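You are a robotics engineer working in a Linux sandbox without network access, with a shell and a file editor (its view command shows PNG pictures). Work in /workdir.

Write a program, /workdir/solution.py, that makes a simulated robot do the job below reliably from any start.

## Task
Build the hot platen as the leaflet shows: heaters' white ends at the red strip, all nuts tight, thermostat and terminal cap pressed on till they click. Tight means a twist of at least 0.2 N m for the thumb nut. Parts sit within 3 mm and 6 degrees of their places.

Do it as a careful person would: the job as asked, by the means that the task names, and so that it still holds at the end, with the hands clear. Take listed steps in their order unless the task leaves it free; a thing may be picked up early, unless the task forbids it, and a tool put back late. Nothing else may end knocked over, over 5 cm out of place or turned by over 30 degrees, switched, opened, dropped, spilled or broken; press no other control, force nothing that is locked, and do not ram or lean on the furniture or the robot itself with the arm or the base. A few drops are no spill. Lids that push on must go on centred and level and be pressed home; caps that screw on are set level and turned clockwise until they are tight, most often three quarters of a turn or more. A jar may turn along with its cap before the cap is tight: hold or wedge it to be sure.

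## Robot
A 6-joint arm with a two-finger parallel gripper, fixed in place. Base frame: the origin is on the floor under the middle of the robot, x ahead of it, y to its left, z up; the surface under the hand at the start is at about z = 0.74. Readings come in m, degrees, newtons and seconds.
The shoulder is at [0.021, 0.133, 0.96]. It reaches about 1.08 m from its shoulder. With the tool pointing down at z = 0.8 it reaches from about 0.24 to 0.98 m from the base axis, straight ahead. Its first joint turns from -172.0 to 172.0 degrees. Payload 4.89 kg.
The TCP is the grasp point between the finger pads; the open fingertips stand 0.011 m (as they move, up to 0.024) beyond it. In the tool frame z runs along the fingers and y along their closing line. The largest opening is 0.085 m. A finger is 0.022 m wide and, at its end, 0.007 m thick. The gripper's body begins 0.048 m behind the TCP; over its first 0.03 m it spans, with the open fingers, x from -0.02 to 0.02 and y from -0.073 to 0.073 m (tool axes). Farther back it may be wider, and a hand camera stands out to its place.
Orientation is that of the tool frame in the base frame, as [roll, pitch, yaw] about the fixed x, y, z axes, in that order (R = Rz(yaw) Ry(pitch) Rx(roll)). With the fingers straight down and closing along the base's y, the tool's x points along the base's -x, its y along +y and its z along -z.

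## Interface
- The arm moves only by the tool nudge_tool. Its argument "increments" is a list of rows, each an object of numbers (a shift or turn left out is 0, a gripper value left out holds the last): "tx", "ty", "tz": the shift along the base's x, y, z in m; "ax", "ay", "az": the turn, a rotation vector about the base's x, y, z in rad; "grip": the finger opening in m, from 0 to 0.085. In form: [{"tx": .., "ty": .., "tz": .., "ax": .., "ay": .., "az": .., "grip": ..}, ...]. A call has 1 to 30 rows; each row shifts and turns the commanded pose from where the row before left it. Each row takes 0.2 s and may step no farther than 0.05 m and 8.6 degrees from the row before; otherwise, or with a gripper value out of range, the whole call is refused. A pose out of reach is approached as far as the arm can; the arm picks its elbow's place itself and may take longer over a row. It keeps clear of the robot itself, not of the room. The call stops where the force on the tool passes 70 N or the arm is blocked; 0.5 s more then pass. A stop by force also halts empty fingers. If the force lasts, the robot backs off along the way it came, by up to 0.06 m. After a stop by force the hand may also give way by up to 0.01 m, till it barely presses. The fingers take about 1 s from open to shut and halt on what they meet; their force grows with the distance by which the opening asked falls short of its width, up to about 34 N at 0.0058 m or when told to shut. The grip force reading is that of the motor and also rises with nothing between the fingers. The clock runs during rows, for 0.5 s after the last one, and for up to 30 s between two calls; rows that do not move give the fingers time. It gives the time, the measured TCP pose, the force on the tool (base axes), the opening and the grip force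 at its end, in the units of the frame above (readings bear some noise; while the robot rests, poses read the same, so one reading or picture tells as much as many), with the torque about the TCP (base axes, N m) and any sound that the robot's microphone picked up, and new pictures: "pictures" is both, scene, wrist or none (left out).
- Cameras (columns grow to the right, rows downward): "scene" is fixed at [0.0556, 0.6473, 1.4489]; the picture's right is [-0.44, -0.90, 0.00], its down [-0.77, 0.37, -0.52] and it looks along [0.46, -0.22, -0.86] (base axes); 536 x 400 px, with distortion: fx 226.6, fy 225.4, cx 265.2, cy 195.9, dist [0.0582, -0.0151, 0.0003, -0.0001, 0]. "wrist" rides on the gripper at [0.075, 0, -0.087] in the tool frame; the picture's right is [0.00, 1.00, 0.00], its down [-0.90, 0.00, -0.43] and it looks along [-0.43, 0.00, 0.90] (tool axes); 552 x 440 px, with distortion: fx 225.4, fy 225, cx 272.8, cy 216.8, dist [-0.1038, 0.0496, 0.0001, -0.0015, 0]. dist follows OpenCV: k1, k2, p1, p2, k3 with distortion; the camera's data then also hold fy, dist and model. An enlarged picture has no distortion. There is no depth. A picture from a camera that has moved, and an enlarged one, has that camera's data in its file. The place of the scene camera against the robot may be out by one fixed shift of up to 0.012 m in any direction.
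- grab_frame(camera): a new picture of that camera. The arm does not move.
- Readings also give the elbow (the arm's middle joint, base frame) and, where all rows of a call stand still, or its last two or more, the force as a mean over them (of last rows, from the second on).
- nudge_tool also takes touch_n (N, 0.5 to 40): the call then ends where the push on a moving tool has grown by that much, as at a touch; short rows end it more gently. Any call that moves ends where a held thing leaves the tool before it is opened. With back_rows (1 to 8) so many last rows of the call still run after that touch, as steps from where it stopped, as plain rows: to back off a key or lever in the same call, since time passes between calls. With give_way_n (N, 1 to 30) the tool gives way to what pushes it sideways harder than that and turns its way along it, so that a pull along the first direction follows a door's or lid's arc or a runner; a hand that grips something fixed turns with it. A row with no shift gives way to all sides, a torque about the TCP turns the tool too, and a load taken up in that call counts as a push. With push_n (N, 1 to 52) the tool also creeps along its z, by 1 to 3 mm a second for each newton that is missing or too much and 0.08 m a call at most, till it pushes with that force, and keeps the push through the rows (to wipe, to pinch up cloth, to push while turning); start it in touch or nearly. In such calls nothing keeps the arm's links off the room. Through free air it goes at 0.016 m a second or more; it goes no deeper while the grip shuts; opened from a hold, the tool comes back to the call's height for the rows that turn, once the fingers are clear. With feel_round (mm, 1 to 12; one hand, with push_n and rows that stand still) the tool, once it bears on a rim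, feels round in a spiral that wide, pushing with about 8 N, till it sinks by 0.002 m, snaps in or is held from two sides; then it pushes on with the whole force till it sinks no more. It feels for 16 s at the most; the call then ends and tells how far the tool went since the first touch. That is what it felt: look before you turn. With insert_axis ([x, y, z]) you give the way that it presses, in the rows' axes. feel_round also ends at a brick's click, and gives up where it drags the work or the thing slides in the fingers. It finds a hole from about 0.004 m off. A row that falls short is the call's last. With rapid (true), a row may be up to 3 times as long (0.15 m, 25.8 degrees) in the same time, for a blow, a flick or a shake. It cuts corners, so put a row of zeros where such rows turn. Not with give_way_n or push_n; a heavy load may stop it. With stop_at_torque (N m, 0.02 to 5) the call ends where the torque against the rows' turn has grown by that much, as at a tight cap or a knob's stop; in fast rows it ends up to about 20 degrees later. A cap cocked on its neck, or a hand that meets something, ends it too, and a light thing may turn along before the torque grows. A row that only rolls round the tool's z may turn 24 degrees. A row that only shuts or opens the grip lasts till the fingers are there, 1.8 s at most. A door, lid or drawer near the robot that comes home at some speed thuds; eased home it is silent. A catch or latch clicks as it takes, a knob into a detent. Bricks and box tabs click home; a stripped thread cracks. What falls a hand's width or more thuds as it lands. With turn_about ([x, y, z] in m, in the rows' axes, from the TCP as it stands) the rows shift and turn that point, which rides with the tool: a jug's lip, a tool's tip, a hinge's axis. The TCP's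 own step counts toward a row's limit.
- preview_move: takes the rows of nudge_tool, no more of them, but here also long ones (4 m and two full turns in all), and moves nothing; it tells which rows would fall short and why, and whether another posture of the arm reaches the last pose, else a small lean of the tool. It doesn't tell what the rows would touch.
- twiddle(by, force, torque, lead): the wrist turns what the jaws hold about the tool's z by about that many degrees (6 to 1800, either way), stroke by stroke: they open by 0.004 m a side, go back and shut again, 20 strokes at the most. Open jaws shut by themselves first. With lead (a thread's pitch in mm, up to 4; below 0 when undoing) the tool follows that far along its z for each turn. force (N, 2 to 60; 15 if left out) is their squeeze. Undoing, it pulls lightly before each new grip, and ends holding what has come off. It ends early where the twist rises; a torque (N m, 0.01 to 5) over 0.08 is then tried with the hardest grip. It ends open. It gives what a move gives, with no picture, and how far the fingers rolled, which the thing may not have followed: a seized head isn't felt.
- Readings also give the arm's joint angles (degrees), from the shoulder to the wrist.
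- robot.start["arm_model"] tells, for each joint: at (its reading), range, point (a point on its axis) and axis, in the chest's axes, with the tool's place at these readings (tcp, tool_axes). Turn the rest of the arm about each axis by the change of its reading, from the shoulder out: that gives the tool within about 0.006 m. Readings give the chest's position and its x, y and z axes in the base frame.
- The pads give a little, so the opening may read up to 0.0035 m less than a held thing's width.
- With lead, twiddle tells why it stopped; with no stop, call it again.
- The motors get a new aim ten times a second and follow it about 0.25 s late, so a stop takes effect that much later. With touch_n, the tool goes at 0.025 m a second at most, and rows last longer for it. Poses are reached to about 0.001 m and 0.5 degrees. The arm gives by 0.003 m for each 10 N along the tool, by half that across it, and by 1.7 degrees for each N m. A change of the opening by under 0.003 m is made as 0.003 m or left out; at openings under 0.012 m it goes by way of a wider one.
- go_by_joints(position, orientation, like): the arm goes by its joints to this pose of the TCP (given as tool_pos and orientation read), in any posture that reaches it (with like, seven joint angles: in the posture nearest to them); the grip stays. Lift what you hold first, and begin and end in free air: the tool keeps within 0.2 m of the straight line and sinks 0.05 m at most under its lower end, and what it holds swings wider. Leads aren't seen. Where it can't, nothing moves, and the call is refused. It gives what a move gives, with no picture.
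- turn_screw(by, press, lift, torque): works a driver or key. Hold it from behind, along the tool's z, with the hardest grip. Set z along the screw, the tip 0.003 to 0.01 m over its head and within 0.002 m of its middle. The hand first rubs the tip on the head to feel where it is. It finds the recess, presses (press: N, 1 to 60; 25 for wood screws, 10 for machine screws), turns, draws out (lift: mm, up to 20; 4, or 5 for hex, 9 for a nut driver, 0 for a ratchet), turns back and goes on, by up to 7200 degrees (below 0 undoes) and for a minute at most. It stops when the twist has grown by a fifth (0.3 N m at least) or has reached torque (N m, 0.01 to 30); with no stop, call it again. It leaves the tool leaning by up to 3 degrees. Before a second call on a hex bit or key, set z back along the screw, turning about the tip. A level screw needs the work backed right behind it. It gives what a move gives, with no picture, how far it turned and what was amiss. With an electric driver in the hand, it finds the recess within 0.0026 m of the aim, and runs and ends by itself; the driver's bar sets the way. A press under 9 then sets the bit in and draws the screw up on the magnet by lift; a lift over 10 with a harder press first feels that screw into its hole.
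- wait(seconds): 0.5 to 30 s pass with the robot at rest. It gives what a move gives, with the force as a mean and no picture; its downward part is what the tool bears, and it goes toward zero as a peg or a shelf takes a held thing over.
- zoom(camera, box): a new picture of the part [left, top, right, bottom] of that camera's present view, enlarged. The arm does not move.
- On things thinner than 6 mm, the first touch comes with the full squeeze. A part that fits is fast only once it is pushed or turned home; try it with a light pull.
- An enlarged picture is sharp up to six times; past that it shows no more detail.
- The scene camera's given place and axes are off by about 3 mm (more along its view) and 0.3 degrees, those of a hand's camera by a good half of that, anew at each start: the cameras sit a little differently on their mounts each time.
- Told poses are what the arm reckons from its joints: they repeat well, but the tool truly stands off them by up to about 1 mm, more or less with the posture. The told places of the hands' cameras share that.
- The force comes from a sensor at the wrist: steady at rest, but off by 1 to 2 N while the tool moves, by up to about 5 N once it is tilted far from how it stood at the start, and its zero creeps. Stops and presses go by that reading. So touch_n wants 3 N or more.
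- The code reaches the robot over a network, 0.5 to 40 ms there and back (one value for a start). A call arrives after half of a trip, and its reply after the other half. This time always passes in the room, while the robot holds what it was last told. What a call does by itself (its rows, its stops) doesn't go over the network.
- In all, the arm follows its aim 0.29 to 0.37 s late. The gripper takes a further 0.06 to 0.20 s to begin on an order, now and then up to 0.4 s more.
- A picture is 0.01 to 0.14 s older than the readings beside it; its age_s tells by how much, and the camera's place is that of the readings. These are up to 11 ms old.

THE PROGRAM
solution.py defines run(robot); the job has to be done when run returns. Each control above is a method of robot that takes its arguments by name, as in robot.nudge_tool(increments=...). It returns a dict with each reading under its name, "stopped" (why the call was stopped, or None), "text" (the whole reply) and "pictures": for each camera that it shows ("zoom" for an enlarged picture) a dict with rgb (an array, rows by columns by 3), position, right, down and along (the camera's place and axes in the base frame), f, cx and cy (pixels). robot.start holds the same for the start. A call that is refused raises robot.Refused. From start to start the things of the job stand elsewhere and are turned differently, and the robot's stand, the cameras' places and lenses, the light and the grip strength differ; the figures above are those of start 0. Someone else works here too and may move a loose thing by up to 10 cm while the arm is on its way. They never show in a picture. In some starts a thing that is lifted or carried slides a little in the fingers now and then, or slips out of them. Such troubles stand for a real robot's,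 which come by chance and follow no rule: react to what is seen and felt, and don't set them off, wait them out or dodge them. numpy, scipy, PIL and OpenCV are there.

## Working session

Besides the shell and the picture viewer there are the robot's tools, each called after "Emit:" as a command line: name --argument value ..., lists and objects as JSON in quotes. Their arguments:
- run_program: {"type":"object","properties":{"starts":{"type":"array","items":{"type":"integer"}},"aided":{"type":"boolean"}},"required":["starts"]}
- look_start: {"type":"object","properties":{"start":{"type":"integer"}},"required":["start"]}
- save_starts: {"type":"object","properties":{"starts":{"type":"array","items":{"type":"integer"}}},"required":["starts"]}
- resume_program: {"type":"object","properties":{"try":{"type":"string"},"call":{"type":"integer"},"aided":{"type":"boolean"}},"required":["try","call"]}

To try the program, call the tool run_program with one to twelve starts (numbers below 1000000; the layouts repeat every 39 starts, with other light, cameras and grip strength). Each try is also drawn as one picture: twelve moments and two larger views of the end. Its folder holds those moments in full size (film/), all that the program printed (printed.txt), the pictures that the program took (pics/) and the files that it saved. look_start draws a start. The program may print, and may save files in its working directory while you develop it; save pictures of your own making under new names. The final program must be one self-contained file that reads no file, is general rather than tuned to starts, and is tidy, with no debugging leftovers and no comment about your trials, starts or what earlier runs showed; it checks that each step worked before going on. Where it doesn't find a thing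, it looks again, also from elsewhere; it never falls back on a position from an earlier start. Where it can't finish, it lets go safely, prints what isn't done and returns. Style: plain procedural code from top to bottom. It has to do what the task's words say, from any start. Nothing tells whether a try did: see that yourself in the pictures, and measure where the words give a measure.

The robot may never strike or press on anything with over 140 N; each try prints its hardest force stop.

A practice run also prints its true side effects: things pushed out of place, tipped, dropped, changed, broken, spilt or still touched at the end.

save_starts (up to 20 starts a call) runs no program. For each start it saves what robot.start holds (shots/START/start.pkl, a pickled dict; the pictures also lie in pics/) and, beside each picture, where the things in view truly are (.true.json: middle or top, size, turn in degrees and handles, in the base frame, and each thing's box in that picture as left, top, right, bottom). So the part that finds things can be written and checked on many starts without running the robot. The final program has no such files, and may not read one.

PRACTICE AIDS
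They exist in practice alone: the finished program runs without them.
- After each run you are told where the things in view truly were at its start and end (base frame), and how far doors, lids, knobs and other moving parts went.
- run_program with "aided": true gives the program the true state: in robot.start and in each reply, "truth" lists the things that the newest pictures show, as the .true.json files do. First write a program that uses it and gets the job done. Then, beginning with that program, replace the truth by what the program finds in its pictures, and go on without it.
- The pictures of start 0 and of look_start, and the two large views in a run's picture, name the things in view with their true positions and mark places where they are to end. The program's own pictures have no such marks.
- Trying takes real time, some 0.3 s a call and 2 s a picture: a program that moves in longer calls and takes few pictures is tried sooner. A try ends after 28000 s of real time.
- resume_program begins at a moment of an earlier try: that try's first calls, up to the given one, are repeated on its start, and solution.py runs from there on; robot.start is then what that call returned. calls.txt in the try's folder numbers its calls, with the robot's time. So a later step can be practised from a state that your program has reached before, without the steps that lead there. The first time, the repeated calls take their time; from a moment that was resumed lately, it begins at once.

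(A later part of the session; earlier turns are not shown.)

```bash
cd /workdir && sed -n 980,1400p solution.py
```

```text
def buried(kind, place):
    """Whether a pose would have a small part inside or under what has been built."""
    middle = carry(place, patch_middle(kind))
    return kind in ROUND and np.min(heights_at(ground_round(middle), middle + ring(7, 0))[:, 0]) > middle[2] - TABLE


def sightings(tops, kind):
    """The loose parts of a kind in these top views, the likeliest first: (middle, heading)."""
    marks = [(*patch, top) for top in tops for patch in patches(top, kind)]
    found = []
    for strength, spot, angle, top in sorted(marks, key=lambda mark: -mark[0])[:24]:
        middle = patch_point(top, spot, kind)
        if among(middle, STATE["rejected"] + [other for _, other, _ in found]) or built_in(kind, top, spot):
            continue
        if bare_share(top, spot, kind) > 0.2 or (kind != "base" and over_platen(middle, 0.08)):
            place, score = identify([top["view"]], kind, middle, angle)
            if score + 0.3 * strength > 0.56 and not buried(kind, place):
                found.append((score + 0.3 * strength, middle, angle))
    return [sighting[1:] for sighting in sorted(found, key=lambda sighting: -sighting[0])]


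def crossing(rays):
    """The point nearest to some lines, each given by two points."""
    across = [np.eye(3) - np.outer(unit(b - a), unit(b - a)) for a, b in rays]
    return np.linalg.solve(sum(across), sum(m @ a for m, (a, _) in zip(across, rays)))


def laid_flat(kind, place):
    """Takes the small errors out of the measured pose of a thing that rests on the table."""
    if kind == "heater" or abs(lowest(kind, place)) > 5 * MM:
        return place
    if tilt_of(place) < (8 if kind in ROUND else 3):
        return pose([*place[:2, 3], TABLE], spin("z", heading(place[:3, 0])))
    return shifted(place, -lowest(kind, place) * UP) if kind in ROUND else place


def turned_by_its_bore(place):
    """Looks along a lying cap to tell which of its ends is open. Returns its pose."""
    stand_over(place[:3, 3], 0.2, 0.13, heading(place[:3, 2]) + 90)
    view = look(carry(place, points_of("cap")), 0.01)
    ways = [fit([view], SHAPES["cap"], way, (2, 2, 2, 5, 5, 0))[0]
            for way in (place, place @ pose([0, 0, 0.018], spin("x", 180)))]
    return max(ways, key=lambda way: open_end([view], way))


def inspect(kind, point):
    """Looks for a part at and round a point, and measures it from two sides. Returns its pose and the top views."""
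    def glance(centre):
        top = top_view(overview(centre), centre)
        return top, sorted(sightings([top], kind), key=lambda sighting: apart(sighting[0], centre))

    wide, seen = glance(point)
    if seen and apart(seen[0][0], point) > 0.04:
        point = seen[0][0]
        nearer, again = glance(point)
        shows = again and apart(again[0][0], point) < 0.04
        wide, seen = (nearer, again) if shows else (top_view(wide["view"], point), seen)
    STATE["leads"] += [middle for middle, _ in seen[1:] if not among(middle, STATE["leads"])]
    for middle, angle in seen[:2]:
        stand_over(middle, 0.225, 0.08, angle if kind in LONG else None)
        ends = [middle + side * PATCHES[kind][3][0] * MM * towards(angle) for side in (-1, 1)]
        close = top_view(look(ends, {"base": 0.14, "cover": 0.11}.get(kind, 0.035)), point)
        eyes = [camera_pose(top["view"])[:3, 3] for top in (wide, close)]
        guesses = [crossing([(eyes[0], middle), (eyes[1], spot)]) for _, spot, _ in patches(close, kind)]
        guesses = sorted((g for g in guesses if np.linalg.norm(g - middle) < (0.03 if kind in ROUND else 0.06)),
                         key=lambda g: np.linalg.norm(g - middle))
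        views = [wide["view"], close["view"]]
        place, score = best_of(identify(views, kind, guess, angle) for guess in guesses[:1] + [middle])
        if kind == "heater":
            place = fit_height(views, fit_ends(views, kind, place, place, 3)[0])
        borne_out = fit(views[1:], SHAPES[kind], place, np.zeros(6), (0.7,))[1] > 0.35
        loose = not in_a_seat(kind, place) and not buried(kind, place)
        if score > 0.52 and borne_out and loose and marks_score(views, kind, place) > -0.2:
            if kind == "cap" and LYING[0] < tilt_of(place) < LYING[1]:
                place = turned_by_its_bore(place)
            return laid_flat(kind, place), [wide, close]
        STATE["rejected"].append(middle)
    return None


def list_leads(kind):
    """Starts afresh with the places where the last survey shows parts of a kind."""
    STATE["rejected"] = []
    STATE["leads"] = [middle for middle, _ in sightings(STATE["survey"], kind)]


def search(kind):
    """Finds a loose part: where it was last seen, else on the platen, else by looking over the table again."""
    for radii, spare in (((0.6, 0.92), -3), ((0.48, 0.75, 1.0), 10), (None, None)):
        if kind != "base":
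            STATE["leads"].append(STATE["base"][:3, 3])
        for _ in range(12):
            found = STATE["leads"] and inspect(kind, STATE["leads"].pop(0))
            if found:
                return found
        if radii:
            survey(radii, spare)
            list_leads(kind)
    return None


def calibrate():
    """Looks at the base from four sides, and fits its pose together with the camera's mount."""
    middle = carry(STATE["base"], [0, 0, 0.03])
    views = []
    for yaw, lean in ((90, 0), (0, -20), (0, 20), (-90, 0))[::1 if last_joint(STATE["tool"]) < 0 else -1]:
        turn = tool_turn(bearing_of(middle) + yaw, lean)
        sight = turn @ STATE["mount"][:3, :3] @ spin("x", 10)[:, 2]
        travel(pose(middle - 0.25 * sight - turn @ STATE["mount"][:3, 3], turn))
        views.append(look(carry(STATE["base"], points_of("base")), 0.008))
    reaches = (7, 5, 3, 2, 1, 0.7, 0.5)
    STATE["base"], score = fit(views, SHAPES["base"], STATE["base"], (5, 5, 1.5, 0, 0, 3), reaches, with_mount=True)
    return score > 0.45


def find_base():
    """Finds the base plate and measures it well. Tells whether it did."""
    for _ in range(3):
        STATE["mount_error"] = np.zeros(6)
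        list_leads("base")
        found = search("base")
        if not found:
            return False
        STATE["base"] = pose([*found[0][:2, 3], TABLE], spin("z", heading(found[0][:3, 0])))
        if calibrate():
            return True
    return False


def platen_shapes():
    """The outlines by which the platen shows as it is now."""
    marks = ("thermostat", "sensor") if free_seats("cover") else ("cover",)
    shapes = [dict(s, points=carry(on_base(seat), s["points"]))
              for kind, seat in STATE["placed"] if kind in marks for s in SHAPES[kind]]
    return shapes + (SHAPES["base"] if free_seats("sensor") else PLATE if free_seats("cover") else [])


def fit_platen(view, guess):
    """Fits the platen from a guess that may be a little or some way off. Returns its pose and the score."""
    solids = [carry(guess @ on_base(seat), points_of(kind))
              for kind, seat in STATE["placed"] if kind in ("bar", "block", "spacer", "nut")]
    view = hide_behind(view, solids + [carry(view["tool"], STATE["load"])] * (len(STATE["load"]) > 0))
    best = guess, 0.0
    for freedom, reaches in (((1, 1, 0, 0, 0, 0.5), (1.5, 1)), ((4, 4, 0, 0, 0, 2), (4, 2.5, 1.5)),
                             ((10, 10, 0, 0, 0, 6), (14, 10, 6, 4, 2, 1))):
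        if best[1] < 0.75:
            best = best_of([best, fit([view], platen_shapes(), guess, freedom, reaches + (0.7, 0.5))])
    return best


def track_base():
    """Measures the platen afresh from where the hand is, since it slides easily. Tells whether it was there."""
    view = look(carry(STATE["base"], np.vstack([s["points"] for s in platen_shapes()])), 0.004)
    place, score = fit_platen(view, STATE["base"])
    if score > 0.45:
        STATE["base"] = place
    return score > 0.45


def recover_base():
    """Finds the platen again wherever it has been moved, by the big part that lies on top or by its red strip."""
    big = [(kind, seat) for kind, seat in STATE["placed"] if kind in (*SLABS, "cover")]
    kind, last = ([("base", (0, 0, 0, 0))] + big)[-1]
    before = STATE["base"]
    stand_over(before[:3, 3])
    view = look(before[:3, 3], 0.25)
    level = last[2] * MM + patch_middle(kind)[2]
    guesses = [before]
    for _, spot, angle in patches(top_view(view, before[:3, 3], 0.26, level), kind):
        place = identify([view], kind, spot, angle)[0]
        for seat, turn in product(SEATS.get(kind, [last]), (0, 180)):
            guess = place @ pose(turn=spin("z", turn)) @ inverse(on_base(seat))
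            if angle_between(guess[:3, 0], before[:3, 0]) < 70:
                guesses.append(pose([*guess[:2, 3], before[2, 3]], spin("z", heading(guess[:3, 0]))))
    place, score = best_of(fit_platen(view, guess) for guess in guesses)
    if score > 0.45:
        STATE["base"] = place
    return score > 0.45


# ---------------------------------------------------------------- choosing where and how to grip and to let go

def clutter(tops, kind, place):
    """Heights for all but the part itself that these top views show: flat things, small things, and big ones."""
    wide = tops[0]
    taken = wide["seen"] & ~over_platen(wide["spots"])
    for top in tops:
        taken &= ~(top["bare"] | covered_by(top, carry(place, points_of(kind))))
    taken = ndimage.binary_opening(taken, np.ones((2, 2)))
    depth = ndimage.distance_transform_edt(taken | ~wide["seen"]) * CELL
    big = (depth > 0.07) & taken
    flat = np.max([likeness(wide["tint"], tint, 0.2) for tint in (WOOD, COPPER, PALE_GREEN)], axis=0) > 0.5
    heights = np.where(flat, 0.011, 0.02) * taken
    if big.any():
        heights = np.maximum(heights, 2 * depth * taken * (ndimage.distance_transform_edt(~big) * CELL < 0.08))
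    return heights


def ground_round(point, loose=None):
    """Height maps round a point, a cell to the mm: the platen, loose things, and both with a margin."""
    corner = point[:2] - 0.2
    firm = np.zeros((400, 400), np.float32)
    solids = [carry(STATE["base"], solid) for solid in BASE_SOLIDS]
    solids += [carry(seat_pose(seat), s["points"] * (1, 0.5 if kind == "heater" else 1, 1))
               for kind, seat in STATE["placed"] for s in SHAPES[kind]]
    for solid in sorted(solids, key=lambda points: points[:, 2].max()):
        cells = cv2.convexHull(np.int32((solid[:, :2] - corner) / MM + 0.5))
        cv2.fillConvexPoly(firm, cells, solid[:, 2].max() - TABLE)
    loose = np.zeros_like(firm) if loose is None else cv2.resize(np.float32(loose), (400, 400), interpolation=0)
    near = cv2.dilate(np.maximum(firm, loose), cv2.getStructuringElement(cv2.MORPH_ELLIPSE, (11, 11)))
    return {"corner": corner, "layers": np.pad(np.stack([firm, loose, near], -1), ((1, 1), (1, 1), (0, 0)))}


def heights_at(ground, points):
    cells = np.clip(np.int32((points[:, :2] - ground["corner"]) / MM + 1.5), 0, 401)
    return ground["layers"][cells[:, 1], cells[:, 0]]


def hand_points(opening):
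    """Points all over the hand, its camera and the wrist, in the tool frame."""
    pieces = hand_pieces(opening) + [cuboid((45, 98), (-30, 30), (-120, -80))]
    shares = np.arange(4)[:, None] / 6
    points = [(piece[:, None, None] * shares + piece[None, :, None] * (1 - shares)).reshape(-1, 3) for piece in pieces]
    # The lattice is so fine that no stud can pass through it.
    lattice = cuboid(np.arange(-18.75, 99, 7.5), np.arange(-75, 76, 7.5), np.arange(-115.5, -10, 7.5))
    points += [lattice[Delaunay(piece).find_simplex(lattice) >= 0] for piece in pieces]
    points += [ring(54 if z > -120 else 46, z) for z in range(-78, -250, -11)] + [ring(r, -78) for r in (27, 36, 45)]
    return np.unique(np.round(np.vstack(points), 4), axis=0)


def crowding(tool, hand, ground):
    """What it costs to have the hand there: endless if it meets the table or the platen."""
    points = carry(tool, hand)
    depths = heights_at(ground, points) - (points[:, 2:] - TABLE)
    if depths[:, 0].max() > MM:
        return np.inf
    return np.sum(np.clip(depths[:, 1:] / 0.004, 0, 1) * [1, 0.05])


def grasps(kind, place):
    """The tool poses that grip a part where it lies, each with a cost for leaning, being off its middle or shallow."""
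    if kind in LONG or LYING[0] < tilt_of(place) < LYING[1]:
        yaws = heading(place[:3, 0 if kind in LONG else 2]) + np.array([0, 180])
    else:
        yaws = range(0, 360, 15)
    pinches = [(roll, 5) for roll in ((0, -4, 4, -8, 8) if kind in LONG else (0,))]
    if kind == "heater" and over_platen(place[:3, 3]):
        # Between two seats it can be had only slantwise.
        pinches += product((22, -22), (3, 2))
    offsets = (8, 16, 24, 32, 42, 52, 58) if kind in LONG else (2, 4, 6)
    reach = finger_reach(width_of(kind))
    tips = cuboid((-11, 11), np.array([-1, 1]) * (GRIPS[kind][0] / 2 + 11), (5,))
    band = carry(place, cuboid((0,), (0,), GRIPS[kind][1] + np.arange(-4, 5)))
    floor = TABLE + 0.0017 + max(lowest(kind, place), 0) * (kind in ROUND)
    found = []
    for yaw, lean, (roll, depth) in product(yaws, (0, -5, 5, -10, 10, -20, 20, -30, 30, -45, 45, -55, -62), pinches):
        turn = tool_turn(yaw, lean) @ spin("x", roll)
        askew = 0.6 * abs(roll) + (5 - depth) ** 2 if kind in LONG else 30 * abs(turn[:, 1] @ place[:3, 2])
        for offset in (0, *offsets, *np.negative(offsets)):
            points = band + offset * MM * (place[:3, 0] if kind in LONG else towards(yaw))
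            spot = np.r_[points[4, :2], max(points[4, 2], floor - np.min(tips @ turn[2]))]
            tool = pose(spot - turn[:, 2] * (reach - depth * MM), turn)
            pinched = carry(inverse(tool), points if kind in LONG else band)
            missed = np.sum((np.abs(pinched[:, 0]) > 0.0105) | (pinched[:, 2] > reach))
            if missed < 6 or kind in LONG:
                found.append((0.08 * abs(lean) + askew + 6 * abs(offset) / offsets[-1] + 1.5 * missed, tool))
    return sorted(found, key=lambda grasp: grasp[0])


def as_gripped(kind, held):
    """A part's pose in the tool frame once the pads have centred it and turned it square to them."""
    position = held[:3, 3] * [1, 0, 1]
    if kind == "cover":
        return pose(position, held[:3, :3])
    axis = unit(held[:3, 0 if kind in LONG else 2] * [1, 0, 1])
    side = np.array([0, -np.sign(axis[0]) or 1, 0])
    if kind in LONG:
        return pose(position, np.stack([axis, side, np.cross(axis, side)], 1))
    return pose(position, np.stack([np.cross(side, axis), side, axis], 1))


def plan_release(kind, held, start, targets, ground, limit=np.inf):
    """The best of the tool poses that put a held part at one of the targets: (cost, target's number, pose)."""
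    count = 24 if kind in ROUND else 2 if kind in SLABS else 1
    turns = spin("z", np.arange(count)[:, None] * 360 / count)
    best = limit, None, None
    for number, target in enumerate(targets):
        leans = np.degrees(np.arccos(np.clip(-(turns @ held[2, :3]) @ target[2, :3], -1, 1)))
        costs = 0.5 * number + (0.12 if kind == "sensor" else 0.35) * tilt_of(target) + 0.1 * leans
        for choice in np.flatnonzero((leans < 65) & (costs < best[0])):
            tool = target @ pose(turn=turns[choice]) @ inverse(held)
            if costs[choice] < best[0] and within_reach(tool):
                cost = costs[choice] + abs(last_joint(tool)) / 150 + abs(last_joint(tool) - last_joint(start)) / 200
                cost += 15 * apart(carry(tool, STATE["mount"][:3, 3]), np.mean(targets, axis=0)[:3, 3])
                if cost < best[0]:
                    best = min(best, (cost + crowding(tool, STATE["hands"][kind], ground), number, tool),
                               key=lambda plan: plan[0])
    return best


def overlap(kind, tool, other):
    """How nearly the fingertips come down on the same spots in two grasps, from 0 to 1."""
    tips = [(0, side * (width_of(kind) / 2 + 0.006), 0.022) for side in (-1, 1)]
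    return max(0, 1 - min(apart(a, b) for a, b in product(carry(tool, tips), carry(other, tips))) / 0.028)


def plan_grasp(kind, place, ground, targets, target_ground):
    """The best way to bring a part to one of the targets: (cost, pose to grip at, target's number, pose to let go)."""
    best = np.inf, None, None, None
    for cost, tool in grasps(kind, place):
        if cost >= best[0]:
            break
        cost += sum(20 * overlap(kind, tool, other) for other in STATE["failed"])
        if cost < best[0] and within_reach(tool):
            cost += abs(last_joint(tool)) / 100 + crowding(tool, STATE["hands"][kind], ground)
            if cost < best[0]:
                held = as_gripped(kind, inverse(tool) @ place)
                more, number, goal = plan_release(kind, held, tool, targets, target_ground, best[0] - cost)
                if goal is not None:
                    best = cost + more, tool, number, goal
    return best


def aligned(kind, held, target, tool):
    """The tool pose that puts a held part at a target, with the part turned about as it is at the given one."""
    turn = heading((inverse(target) @ tool @ held)[:3, 0])
    return target @ pose(turn=spin("z", turn if kind in ROUND else 180 * round(turn / 180))) @ inverse(held)


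def resting_places(kind, place):
    """Looks for bare table near a part, well within reach. Returns poses just over it, and the ground there."""
    point = place[:3, 3]
    stand_over(point)
    view = look(point, 0.5)
    top = top_view(view, point, 0.36)
    angle = heading(place[:3, 0]) if kind == "cover" else bearing_of(point) + 90
    size = (90, 80) if kind == "cover" else (30, 30) if kind in ROUND else PATCHES[kind][3]
    free = top["bare"] | covered_by(top, carry(place, points_of(kind)), 4)
    taken = cv2.filter2D(np.float32(~free), -1, stencil(*size, angle, -99, 99 + 25), borderType=cv2.BORDER_REPLICATE)
    radius = np.linalg.norm((top["spots"] - STATE["shoulder"])[..., :2], axis=2)
    cost = 20 * taken + np.linalg.norm(top["spots"] - point, axis=2) + 20 * np.maximum(radius - 0.87, 0)
    cost += 2 * np.maximum(0.25 - np.linalg.norm(top["spots"] - STATE["base"][:3, 3], axis=2), 0)
    spot = top["spots"].reshape(-1, 3)[np.argmin(cost)]
    tilts = (90,) if kind == "sensor" else (0, 90, 180) if kind in ROUND else (0,)
    turns = [spin("yz", [tilt, angle + more]) for tilt in tilts for more in (0, 180)]
    places = [pose(spot - turn @ patch_middle(kind), turn) for turn in turns]
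    places = [shifted(rest, (2 * MM - lowest(kind, rest)) * UP) for rest in places]
    return places, ground_round(spot, clutter([top_view(view, spot)], kind, place))


def plan_way(kind, place, ground, targets):
    """Plans a grasp for the seats, or for resting places if the part is toppled or hard to seat as it lies."""
    plan = np.inf, None, None, None
    if kind == "sensor" or tilt_of(place) < STANDING[1]:
        plan = plan_grasp(kind, place, ground, targets, ground_round(STATE["base"][:3, 3]))
    if plan[0] < 14:
        return plan, []
    rests, rest_ground = resting_places(kind, place)
    detour = plan_grasp(kind, place, ground, rests, rest_ground)
    return (detour, rests) if detour[0] + 8 + 2 * STATE["setbacks"] < plan[0] else (plan, [])


def plan_shove(kind, place, ground, way, length, height):
    """The best stroke of the shut fingers that moves a part along a level way: (cost, first pose, last pose)."""
    middle = carry(place, patch_middle(kind))
    extent = (carry(place, points_of(kind)) - middle) @ way
    ahead = middle + np.outer(extent.max() + np.linspace(0, length, 8), way)
    ahead[:, 2] = TABLE + lowest(kind, place) + 2 * MM
    hand, best = hand_points(0), (np.inf, None, None)
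    for swing, lean, side in product((0, -8, 8, -16, 16, 90, -90, 180), (0, -20, -45, -55), (0, -4, 4, -8, 8)):
        turn = tool_turn(heading(way) + swing, lean)
        tips = cuboid((-11, 11), (-7, 7), (24,)) @ turn.T
        spot = middle + (extent.min() - 0.012 - np.max(tips @ way)) * way + side * MM * np.cross(UP, way)
        spot[2] = TABLE + height - tips[:, 2].min()
        stroke = [pose(spot + share * (length + 0.012) * way, turn) for share in np.linspace(0, 1, 5)]
        cost = 0.08 * abs(lean) + 0.4 * abs(side) + 3 * min(crowding(np.eye(4), ahead, ground), 10)
        if cost < best[0] and within_reach(stroke[0]) and within_reach(stroke[-1]):
            cost += abs(last_joint(stroke[0])) / 100 + sum(crowding(tool, hand, ground) for tool in stroke)
            best = min(best, (cost, stroke[0], stroke[-1]), key=lambda plan: plan[0])
    return best


# ---------------------------------------------------------------- handling a part

def holding(kind):
    return -4 * MM < STATE["opening"] - width_of(kind) < 2.5 * MM


def let_go(kind):
    set_grip(width_of(kind) + 6 * MM)
    STATE["load"] = np.zeros((0, 3))
    rise(0.045)


def fit_nearby(view, kind, guess, freedom, others=()):
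    """Fits a part that should be at or near a pose, or less likely at one of the others. Returns its pose, or None."""
    fits = [fit_part([view], kind, guess, freedom, reaches) for reaches in (NARROW, WIDE)]
    fits += [(place, score - 0.06) for place, score in (fit_part([view], kind, p, freedom, WIDE) for p in others)]
    place, score = fit_ends([view], kind, best_of(fits)[0], guess)
    return place if score > (0.55 if kind in (*SLABS, "cover") else 0.3) else None


def refit(kind, place):
    """Looks at a resting part and fits it again, free to shift and turn on what it rests on."""
    upward = np.abs(place[2, :3])
    freedom = 0.4 + 3 * np.r_[np.sqrt(np.maximum(1 - upward ** 2, 0)), upward]
    return fit_nearby(look(carry(place, points_of(kind)), 0.012), kind, place, freedom)


def take(kind, place, tool):
    """Grips a part and lifts it. Returns its pose in the tool frame, or None."""
    tried_here = among(tool[:3, 3], [other[:3, 3] for other in STATE["failed"]])
    STATE["failed"].append(tool)
    if travel(drawn_in(shifted(tool, 0.035 * UP)), grip=width_of(kind) + 7 * MM):
        return None
    now = refit(kind, place)
    if now is not None:
        tool, place = now @ inverse(place) @ tool, now
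    elif not tried_here:
        return None
```

```bash
cd /workdir && sed -n 1400,1808p solution.py
```

```text
        return None
    move(drawn_in(shifted(tool, 0.022 * UP)), tool, step=0.005, touch_n=7)
    if np.linalg.norm(difference(tool, STATE["tool"])[:3]) < 3 * MM:
        set_grip(0)
        if holding(kind):
            held = as_gripped(kind, inverse(STATE["tool"]) @ place)
            STATE["load"] = carry(held, points_of(kind))
            STATE["failed"].pop()
            rise(0.03)
            return held
        if tried_here and STATE["opening"] < 3 * MM:
            STATE["rejected"].append(carry(place, patch_middle(kind)))
    let_go(kind)
    return None


def measure_held(kind, held):
    """Fits a part where it is in the fingers, since it may have slid down or turned between the pads."""
    view = look(carry(STATE["tool"] @ held, points_of(kind)), 0.01)
    guess, pads = view["tool"] @ held, view["tool"] @ pose([0, 0, 0.015])
    best = fit_part([view], kind, guess, (1.5, 1, 0.5, 0.7, 0.7, 0 if kind in ROUND else 2), (3, 2, 1, 0.7, 0.5))
    freedom = (0.3, 1, 4, 1, 1, 0) if kind in ROUND else (4, 1, 4, 1, 7, 1) if kind == "heater" else (4, 4, 4, 4, 6, 6)
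    reaches, doubt, enough = ((14, 10, 7), 0.03, 1) if kind in SLABS else ((7,), 0.12, 0.7)
    if kind in ROUND:
        # A small part looks much the same lower down as nearer to the camera's side, and sliding is the likelier.
        slid = fit_part([view], kind, guess, freedom, (3, 2, 1, 0.7, 0.5))
        best = slid if slid[0][2, 3] < guess[2, 3] - 1.2 * MM else best
    for drop, turn in ((0, 0), (4, 0), (8, 0), (0, -7), (0, 7), (0, -18), (0, 18))[:3 if kind in ROUND else None]:
        start = shifted(pads @ pose(turn=spin("y", turn)) @ inverse(pads) @ guess, -drop * MM * UP)
        place, score = fit_part([view], kind, start, freedom, (*reaches, *WIDE, 0.5))
        if place[2, 3] < guess[2, 3] + MM or kind not in ROUND:
            best = best_of([best, (place, score - doubt)])
        if best[1] > enough:
            break
    held = inverse(view["tool"]) @ fit_ends([view], kind, best[0], guess)[0]
    STATE["load"] = carry(held, points_of(kind))
    return held


def set_down(kind, tool):
    """Lowers what the hand holds till it rests, and lets go."""
    travel(drawn_in(shifted(tool, 0.025 * UP)))
    move(shifted(tool, -3 * MM * UP), step=0.004, touch_n=5)
    let_go(kind)


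def aim_at(kind, seat):
    """A seat's pose, corrected by a close look at the stud or terminal that the part goes on to."""
    target = seat_pose(seat)
    if kind not in PEGS:
        return target
    view = look(carry(target, PEGS[kind]["points"]), 0.01)
    place, score = fit([view], [PEGS[kind]], target, (1, 1, 0, 0, 0, 0), (1.5, 1, 0.7, 0.5))
    return place if score > 0.45 else target


def skirt_platen(goal):
    """Carries a small part round the platen's near side to a corner, not over the gaps between the heaters."""
    here, there = (carry(inverse(STATE["base"]), tool[:3, 3]) for tool in (STATE["aim"], goal))
    side = np.sign(there[0]) * 0.115
    corners = [(-side, max(here[1], -0.105)), (-side, -0.105)] * bool(here[0] * side < 0 and here[1] > -0.09)
    corners += [(side, -0.105)] * bool(abs(here[0] - side) > 0.02 and (corners or here[1] < -0.075))
    stops = [pose(carry(STATE["base"], (x, y, 0.125)), goal[:3, :3]) for x, y in corners + [(side, there[1])]]
    return travel(stops[0]) or move(*map(drawn_in, stops))


def line_up(kind, held, seat, goal):
    """Brings a held part just over its seat. Returns the part's pose in the hand and the tool's goal, or None."""
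    over = (ENTRIES[kind][0] + 28) * MM * UP
    found_again = False
    for _ in range(4):
        if goal is None or travel(shifted(goal, over)) or not holding(kind):
            break
        held = measure_held(kind, held)
        if kind == "cover" or track_base() or found_again:
            better = aligned(kind, held, aim_at(kind, seat), goal)
            near = shifted(better, over - 0.024 * UP)
            if alike(goal, better, 0.008, 5) and "force" not in move(near, step=0.005, touch_n=8):
                move(near)
                settle(near, carry(held, cuboid((-72, 72) if kind in (*SLABS, "cover") else (0,), (0,), (0,))))
                return held, better
        else:
            found_again = recover_base()
            if not found_again:
                break
        goal = plan_release(kind, held, goal, [seat_pose(seat)], ground_round(STATE["base"][:3, 3]))[2]
    return held, None


def lower(kind, goal):
    """Lowers a part from just over its seat, feeling for the way where it catches. Tells whether it found it."""
    def above():
        return STATE["tool"][2, 3] - goal[2, 3]

    entry, found = np.array(ENTRIES[kind]) * MM
    if move(shifted(STATE["aim"], -min(8 * MM, entry) * UP), step=0.0015, touch_n=4):
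        found += np.clip(above() - entry, 0, 3 * MM)
    for newtons, radius in ((5, 1.5), (5, 3), (8, 1.5), (16, 0)):
        move(shifted(STATE["aim"], -(above() + MM) * UP), step=0.003, touch_n=5)
        caught = above()
        if caught > 2 * MM and holding(kind):
            push(newtons)
        if above() > max(found, caught - MM) and holding(kind) and radius and kind != "heater":
            push(8, feel_round=radius)
        if above() < found or not holding(kind) or kind == "heater":
            break
    strayed = kind in ROUND and apart(STATE["tool"][:3, 3], goal[:3, 3]) > 5 * MM
    return above() < found and holding(kind) and not strayed


def press_home(*forces):
    """Pushes harder and harder till there is a click."""
    for newtons in forces:
        push(newtons)
        if STATE["clicked"]:
            return


def put(kind, held, seat, goal):
    """Puts a held part in a seat and lets go. Returns None, or the part's pose in the hand if it is still there."""
    for _ in range(3):
        held, goal = line_up(kind, held, seat, goal)
        if goal is None:
            break
        STATE["clicked"] = False
        if lower(kind, goal) or (kind in CLICKING and STATE["clicked"]):
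            if kind in CLICKING:
                press_home(20, 32)
            if kind == "heater":
                rise(MM)
            let_go(kind)
            return None
        rise(0.02)
    return held


def lay_flat(kind, place, ground):
    """Grips a slab that stands on its edge by its faces, tips it and lets it topple. Tells whether it got hold."""
    middle, thickness = carry(place, patch_middle(kind)), 2 * patch_middle(kind)[2]
    hand, plans = hand_points(thickness + 5 * MM), []
    for turn, lean, roll in product((0, 180), (0, -20, -45), (47, -47)):
        tool = pose(middle + (width_of(kind) / 2 - 0.001) * UP, tool_turn(heading(place[:3, 0]) + turn, lean))
        tool = shifted(tool, -0.019 * tool[:3, 2])
        tipped = pose(middle) @ twist(np.r_[0, 0, 0, np.radians(roll) * place[:3, 0]]) @ pose(-middle) @ tool
        sunk = lowest(kind, place) - lowest(kind, tipped @ inverse(tool) @ place)
        tipped = shifted(tipped, (sunk + 1.5 * MM) * UP)
        if within_reach(tool) and within_reach(tipped):
            cost = 0.08 * abs(lean) + crowding(tool, hand, ground) + crowding(tipped, hand, ground)
            plans.append((cost, tool, tipped))
    cost, tool, tipped = min(plans, key=lambda plan: plan[0], default=(np.inf, None, None))
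    if cost > 50 or travel(drawn_in(shifted(tool, 0.03 * UP)), grip=thickness + 12 * MM):
        return False
    if not move(tool, step=0.005, touch_n=7):
        set_grip(0)
    gripped = abs(STATE["opening"] - thickness) < 4 * MM
    if gripped:
        move(shifted(tool, 0.01 * UP), shifted(tipped, 0.01 * UP), step=0.006)
        move(tipped, step=0.003, touch_n=4)
    set_grip(thickness + 5 * MM)
    move(STATE["aim"] @ pose([0, 0, -0.025]), step=0.005)
    rise(0.04)
    return gripped


def pick_out(kind, place, ground):
    """Pinches the top of a part that lies between the heaters, and sets it on the plate's bare end."""
    middle = carry(inverse(STATE["base"]) @ place, patch_middle(kind))
    spot = carry(STATE["base"], [*middle[:2], 0.028 + finger_reach(width_of(kind))])
    tools = [pose(spot + aside * MM * towards(yaw), tool_turn(yaw))
             for yaw in heading(STATE["base"][:3, 0]) + np.array([0, 180, 90, -90]) for aside in (0, -4, 4, -7, 7)]
    tools = [tool for tool in tools if within_reach(tool) and crowding(tool, STATE["hands"][kind], ground) < np.inf]
    if not tools or travel(shifted(tools[0], 0.006 * UP), grip=width_of(kind) + 6 * MM):
        return False
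    move(shifted(tools[0], -0.004 * UP), step=0.001, touch_n=4)
    set_grip(0)
    gripped = STATE["opening"] > 6 * MM
    if gripped:
        way = STATE["base"][:3, :2] @ ([np.sign(middle[0]) * 0.072, 0] - middle[:2])
        start = STATE["aim"]
        lifted = shifted(start, 0.016 * UP)
        move(lifted, shifted(lifted, way), shifted(start, way), step=0.005, touch_n=6)
    let_go(kind)
    return gripped


def shove(kind, place, ground):
    """Moves a part that can't be gripped where it is: draws it in if it is far, else slides it out."""
    middle = carry(place, patch_middle(kind))
    along = towards(heading(place[:3, 0]))
    across = np.cross(UP, along)
    low = lowest(kind, place)
    if radius_of(middle) > 0.9:
        inward = -towards(bearing_of(middle))
        strokes = [(np.sign(across @ inward) * across if kind in LONG else inward, 0.06, low + 0.003)]
    else:
        ways = [along, -along] if kind in LONG else [STATE["base"][:3, :3] @ towards(45 * k) for k in range(8)]
        ways.sort(key=lambda way: way @ (STATE["base"][:3, 3] - middle))
        strokes = [(way, length, low + 0.004) for length in (0.06 if kind in LONG else 0.034, 0.02) for way in ways]
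    plans = [plan_shove(kind, place, ground, *stroke) for stroke in strokes]
    _, first, last = plans[np.argmin([plan[0] + 25 * number / len(plans) for number, plan in enumerate(plans)])]
    STATE["failed"].clear()
    if first is None or travel(drawn_in(shifted(first, 0.035 * UP)), grip=0):
        STATE["rejected"].append(middle)
        return
    if not move(first, step=0.005, touch_n=7):
        move(last, step=0.005, touch_n=8)
        STATE["leads"][0] = middle + difference(first, STATE["tool"])[:3]
        move(changed(STATE["aim"], 0.1 * difference(last, first)))
    rise(0.04)


# ---------------------------------------------------------------- finishing and checking a part in its seat

def offset_in_seat(kind, seat, above=0.0):
    """Looks at a seat. Returns where the part is in the seat's frame, or None if no part shows there."""
    target = seat_pose(seat)
    guess = shifted(target, above * UP)
    for again in (False, True):
        if again:
            stand_over(target[:3, 3], 0.23, 0.04)
            track_base()
        view = look(carry(guess, points_of(kind)), 0.012)
        freedom = (3, 1, 1, 0, 1, 1) if kind == "heater" else (0.7, 0.7, 3, 1.5, 1.5, 0.7)
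        propped = [guess @ pose(0.004 * UP, spin("y", slope)) for slope in (-3, 0, 3) if kind in SLABS]
        place = fit_nearby(view, kind, guess, freedom, propped)
        if place is not None and marks_score([view], kind, place) > -0.18:
            return inverse(target) @ place
    return None


def upright_over(kind, seat, offset, height):
    """A tool pose with the fingertips that high over the foot of a round part in its seat."""
    spot = carry(seat_pose(seat) @ offset, [0, 0, height]) + finger_reach(width_of(kind)) * UP
    tools = [with_last_joint(spot, -UP, joint) for joint in range(-90, 91, 15)]
    ground = ground_round(spot)
    return min(tools, key=lambda tool: crowding(tool, STATE["hands"][kind], ground)
               + abs(last_joint(tool) - last_joint(STATE["tool"])) / 200)


def press_on_top(kind, seat, offset):
    """Presses a part that has not clicked yet with the shut fingertips."""
    tool = upright_over(kind, seat, offset, points_of(kind)[:, 2].max())
    travel(shifted(tool, 0.02 * UP), grip=0)
    move(shifted(tool, 0.005 * UP), step=0.01)
    move(shifted(tool, -0.004 * UP), step=0.002, touch_n=5)
    press_home(25, 38, 52)
    rise(0.045)
    set_grip(width_of(kind) + 6 * MM)


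def tighten(seat, offset):
    """Turns a nut down its stud. Tells whether the twist rose to the torque."""
    tool = upright_over("nut", seat, offset, 0.005)
    travel(shifted(tool, 0.02 * UP), grip=width_of("nut") + 8 * MM)
    settle(shifted(tool, 0.02 * UP), np.zeros((1, 3)))
    move(shifted(STATE["aim"], -0.02 * UP), step=0.004, touch_n=7)
    stopped = "" if STATE["tool"][2, 3] - tool[2, 3] < 4 * MM else "blocked"
    for _ in range(3):
        stopped = stopped or call("twiddle", by=1800, force=20, torque=NUT_TORQUE, lead=1.0)
    rise(0.045)
    return "rose to the torque" in stopped


def make_fast(kind, seat):
    """Presses or tightens a part that has been put in its seat, and checks how it sits. Tells whether it is done."""
    fast = kind != "nut" and (kind not in CLICKING or STATE["clicked"])
    for turn in range(5):
        if kind != "cover":
            track_base()
        offset = offset_in_seat(kind, seat, 0.0 if fast else 0.003)
        if offset is None or np.abs(offset[:2, 3]).max() > (5 if kind == "cover" else 2.6) * MM or tilt_of(offset) > 5:
            return False
        if offset[2, 3] < 2 * MM and (fast or kind in CLICKING and turn):
            return True
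        if kind == "nut" and offset[2, 3] < 0.009:
            fast = tighten(seat, offset)
        elif kind in CLICKING and turn < 2:
            press_on_top(kind, seat, offset)
            fast = STATE["clicked"]
        else:
            return False
    return False


def finish(kind, seat):
    """Books a part as placed if it can be made fast in that seat."""
    STATE["placed"].append((kind, seat))
    done = make_fast(kind, seat)
    if not done:
        STATE["placed"].pop()
    return done


# ---------------------------------------------------------------- the job

def lies_in(kind, place, seat):
    """Whether a part that has not been booked as placed is in this seat all the same, if not yet fast."""
    target = seat_pose(seat)
    right_way = kind not in ("heater", "cover") or angle_between(place[:3, 0], target[:3, 0]) < 10
    low = abs(place[2, 3] - target[2, 3]) < (0.009 if kind in ("nut", *CLICKING) else 0.003)
    return apart(place[:3, 3], target[:3, 3]) < 0.005 and low and right_way


def add_part(kind, place, tops):
    """Brings a loose part to a seat, or at least a step nearer. Tells whether it filled a seat."""
    seats = free_seats(kind)
    STATE["clicked"] = False
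    if any(lies_in(kind, place, seat) and finish(kind, seat) for seat in seats):
        return True
    if kind == "heater":
        # The far seats are filled first, so that no heater is carried over the others.
        seats = [max(seats, key=lambda seat: apart(seat_pose(seat)[:3, 3], place[:3, 3]))]
    targets = [seat_pose(seat) for seat in seats]
    STATE["leads"].insert(0, carry(place, patch_middle(kind)))
    ground = ground_round(tops[0]["middle"], clutter(tops, kind, place))
    if kind in SLABS and tilt_of(place) > LYING[0]:
        if not lay_flat(kind, place, ground):
            shove(kind, place, ground)
        return False

    (_, tool, number, goal), rests = plan_way(kind, place, ground, targets)
    failures = len(STATE["failed"])
    crowded = np.inf if tool is None else crowding(tool, STATE["hands"][kind], ground)
    if crowded > (10 if failures else 45) or failures > 2:
        among_heaters = kind in ROUND and over_platen(place[:3, 3], -0.035) and lowest(kind, place) < 0.024
        if not (among_heaters and pick_out(kind, place, ground)):
            shove(kind, place, ground)
        return False
    held = take(kind, place, tool)
    if held is None:
        return False

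    if holding(kind) and rests:
        place = rests[number]
        held = measure_held(kind, held)
        STATE["leads"][0] = carry(place, patch_middle(kind))
        set_down(kind, aligned(kind, held, place, goal))
        return False
    if holding(kind) and kind == "spacer" and not over_platen(place[:3, 3]):
        skirt_platen(goal)
    if holding(kind):
        held = put(kind, held, seats[number], goal)
        if held is None:
            STATE["leads"][0] = targets[number][:3, 3]
            return finish(kind, seats[number])

    # It would not go in, so it goes back where it lay; or it has slipped out, and is sought under the hand.
    if STATE["opening"] > 3 * MM:
        STATE["failed"].append(tool)
        set_down(kind, place @ inverse(held))
    else:
        STATE["leads"][0] = STATE["tool"][:3, 3] * [1, 1, 0] + TABLE * UP
        let_go(kind)
    return False


def recheck():
    """After a mishap, strikes off the parts that lie loose in their seats and are no longer there."""
    for kind, seat in list(STATE["placed"]):
        exposed = {"heater": len(free_seats("bar")) == 2, "sensor": bool(free_seats("cover"))}.get(kind)
        if exposed and not make_fast(kind, seat):
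            STATE["placed"].remove((kind, seat))


def assemble():
    """Works through the leaflet's steps, and stops at the first that can't be done."""
    kind = None
    for _ in range(80):
        due = [other for other in SEATS if free_seats(other)]
        if due and kind != due[0]:
            kind = due[0]
            list_leads(kind)
        found = due and STATE["setbacks"] < 14 and search(kind)
        if not found:
            return
        if add_part(kind, *found):
            if STATE["setbacks"]:
                recover_base()
                recheck()
            STATE["failed"].clear()
            STATE["leads"] = [lead for lead in STATE["leads"] if not over_platen(lead)]
            STATE["setbacks"] = 0
        else:
            STATE["setbacks"] += 1
            recover_base()


def run(robot):
    start = robot.start
    STATE.clear()
    STATE.update(robot=robot, lens=start["pictures"]["wrist"], mount_error=np.zeros(6), load=np.zeros((0, 3)),
                 shoulder=np.add(start["chest position"], start["arm_model"]["point"][0]), clicked=False, setbacks=0,
                 hands={kind: hand_points(width_of(kind) + 6 * MM) for kind in SEATS}, placed=[], failed=[])
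    take_in(start)
    STATE.update(aim=STATE["tool"], mount=inverse(STATE["tool"]) @ told_pose(STATE["lens"]),
                 bearings=table_bearings(start["pictures"]["scene"]))
    try:
        rise(TABLE + 0.21 - STATE["aim"][2, 3])
        survey((0.6, 0.92), -8)
        if find_base():
            assemble()
    except (robot.Refused, ArithmeticError, ValueError, cv2.error) as trouble:
        print(f"Can't go on: {trouble}")
    if len(STATE["load"]):
        move(shifted(STATE["aim"], (TABLE - STATE["aim"][2, 3]) * UP), step=0.004, touch_n=5)
        set_grip(STATE["opening"] + 6 * MM)
    rise(max(TABLE + 0.21 - STATE["aim"][2, 3], 0))
    missing = [f"{kind} ({len(free_seats(kind))})" for kind in SEATS if free_seats(kind)]
    print("Not done: " + ", ".join(missing) if missing else "The platen is built.")
```

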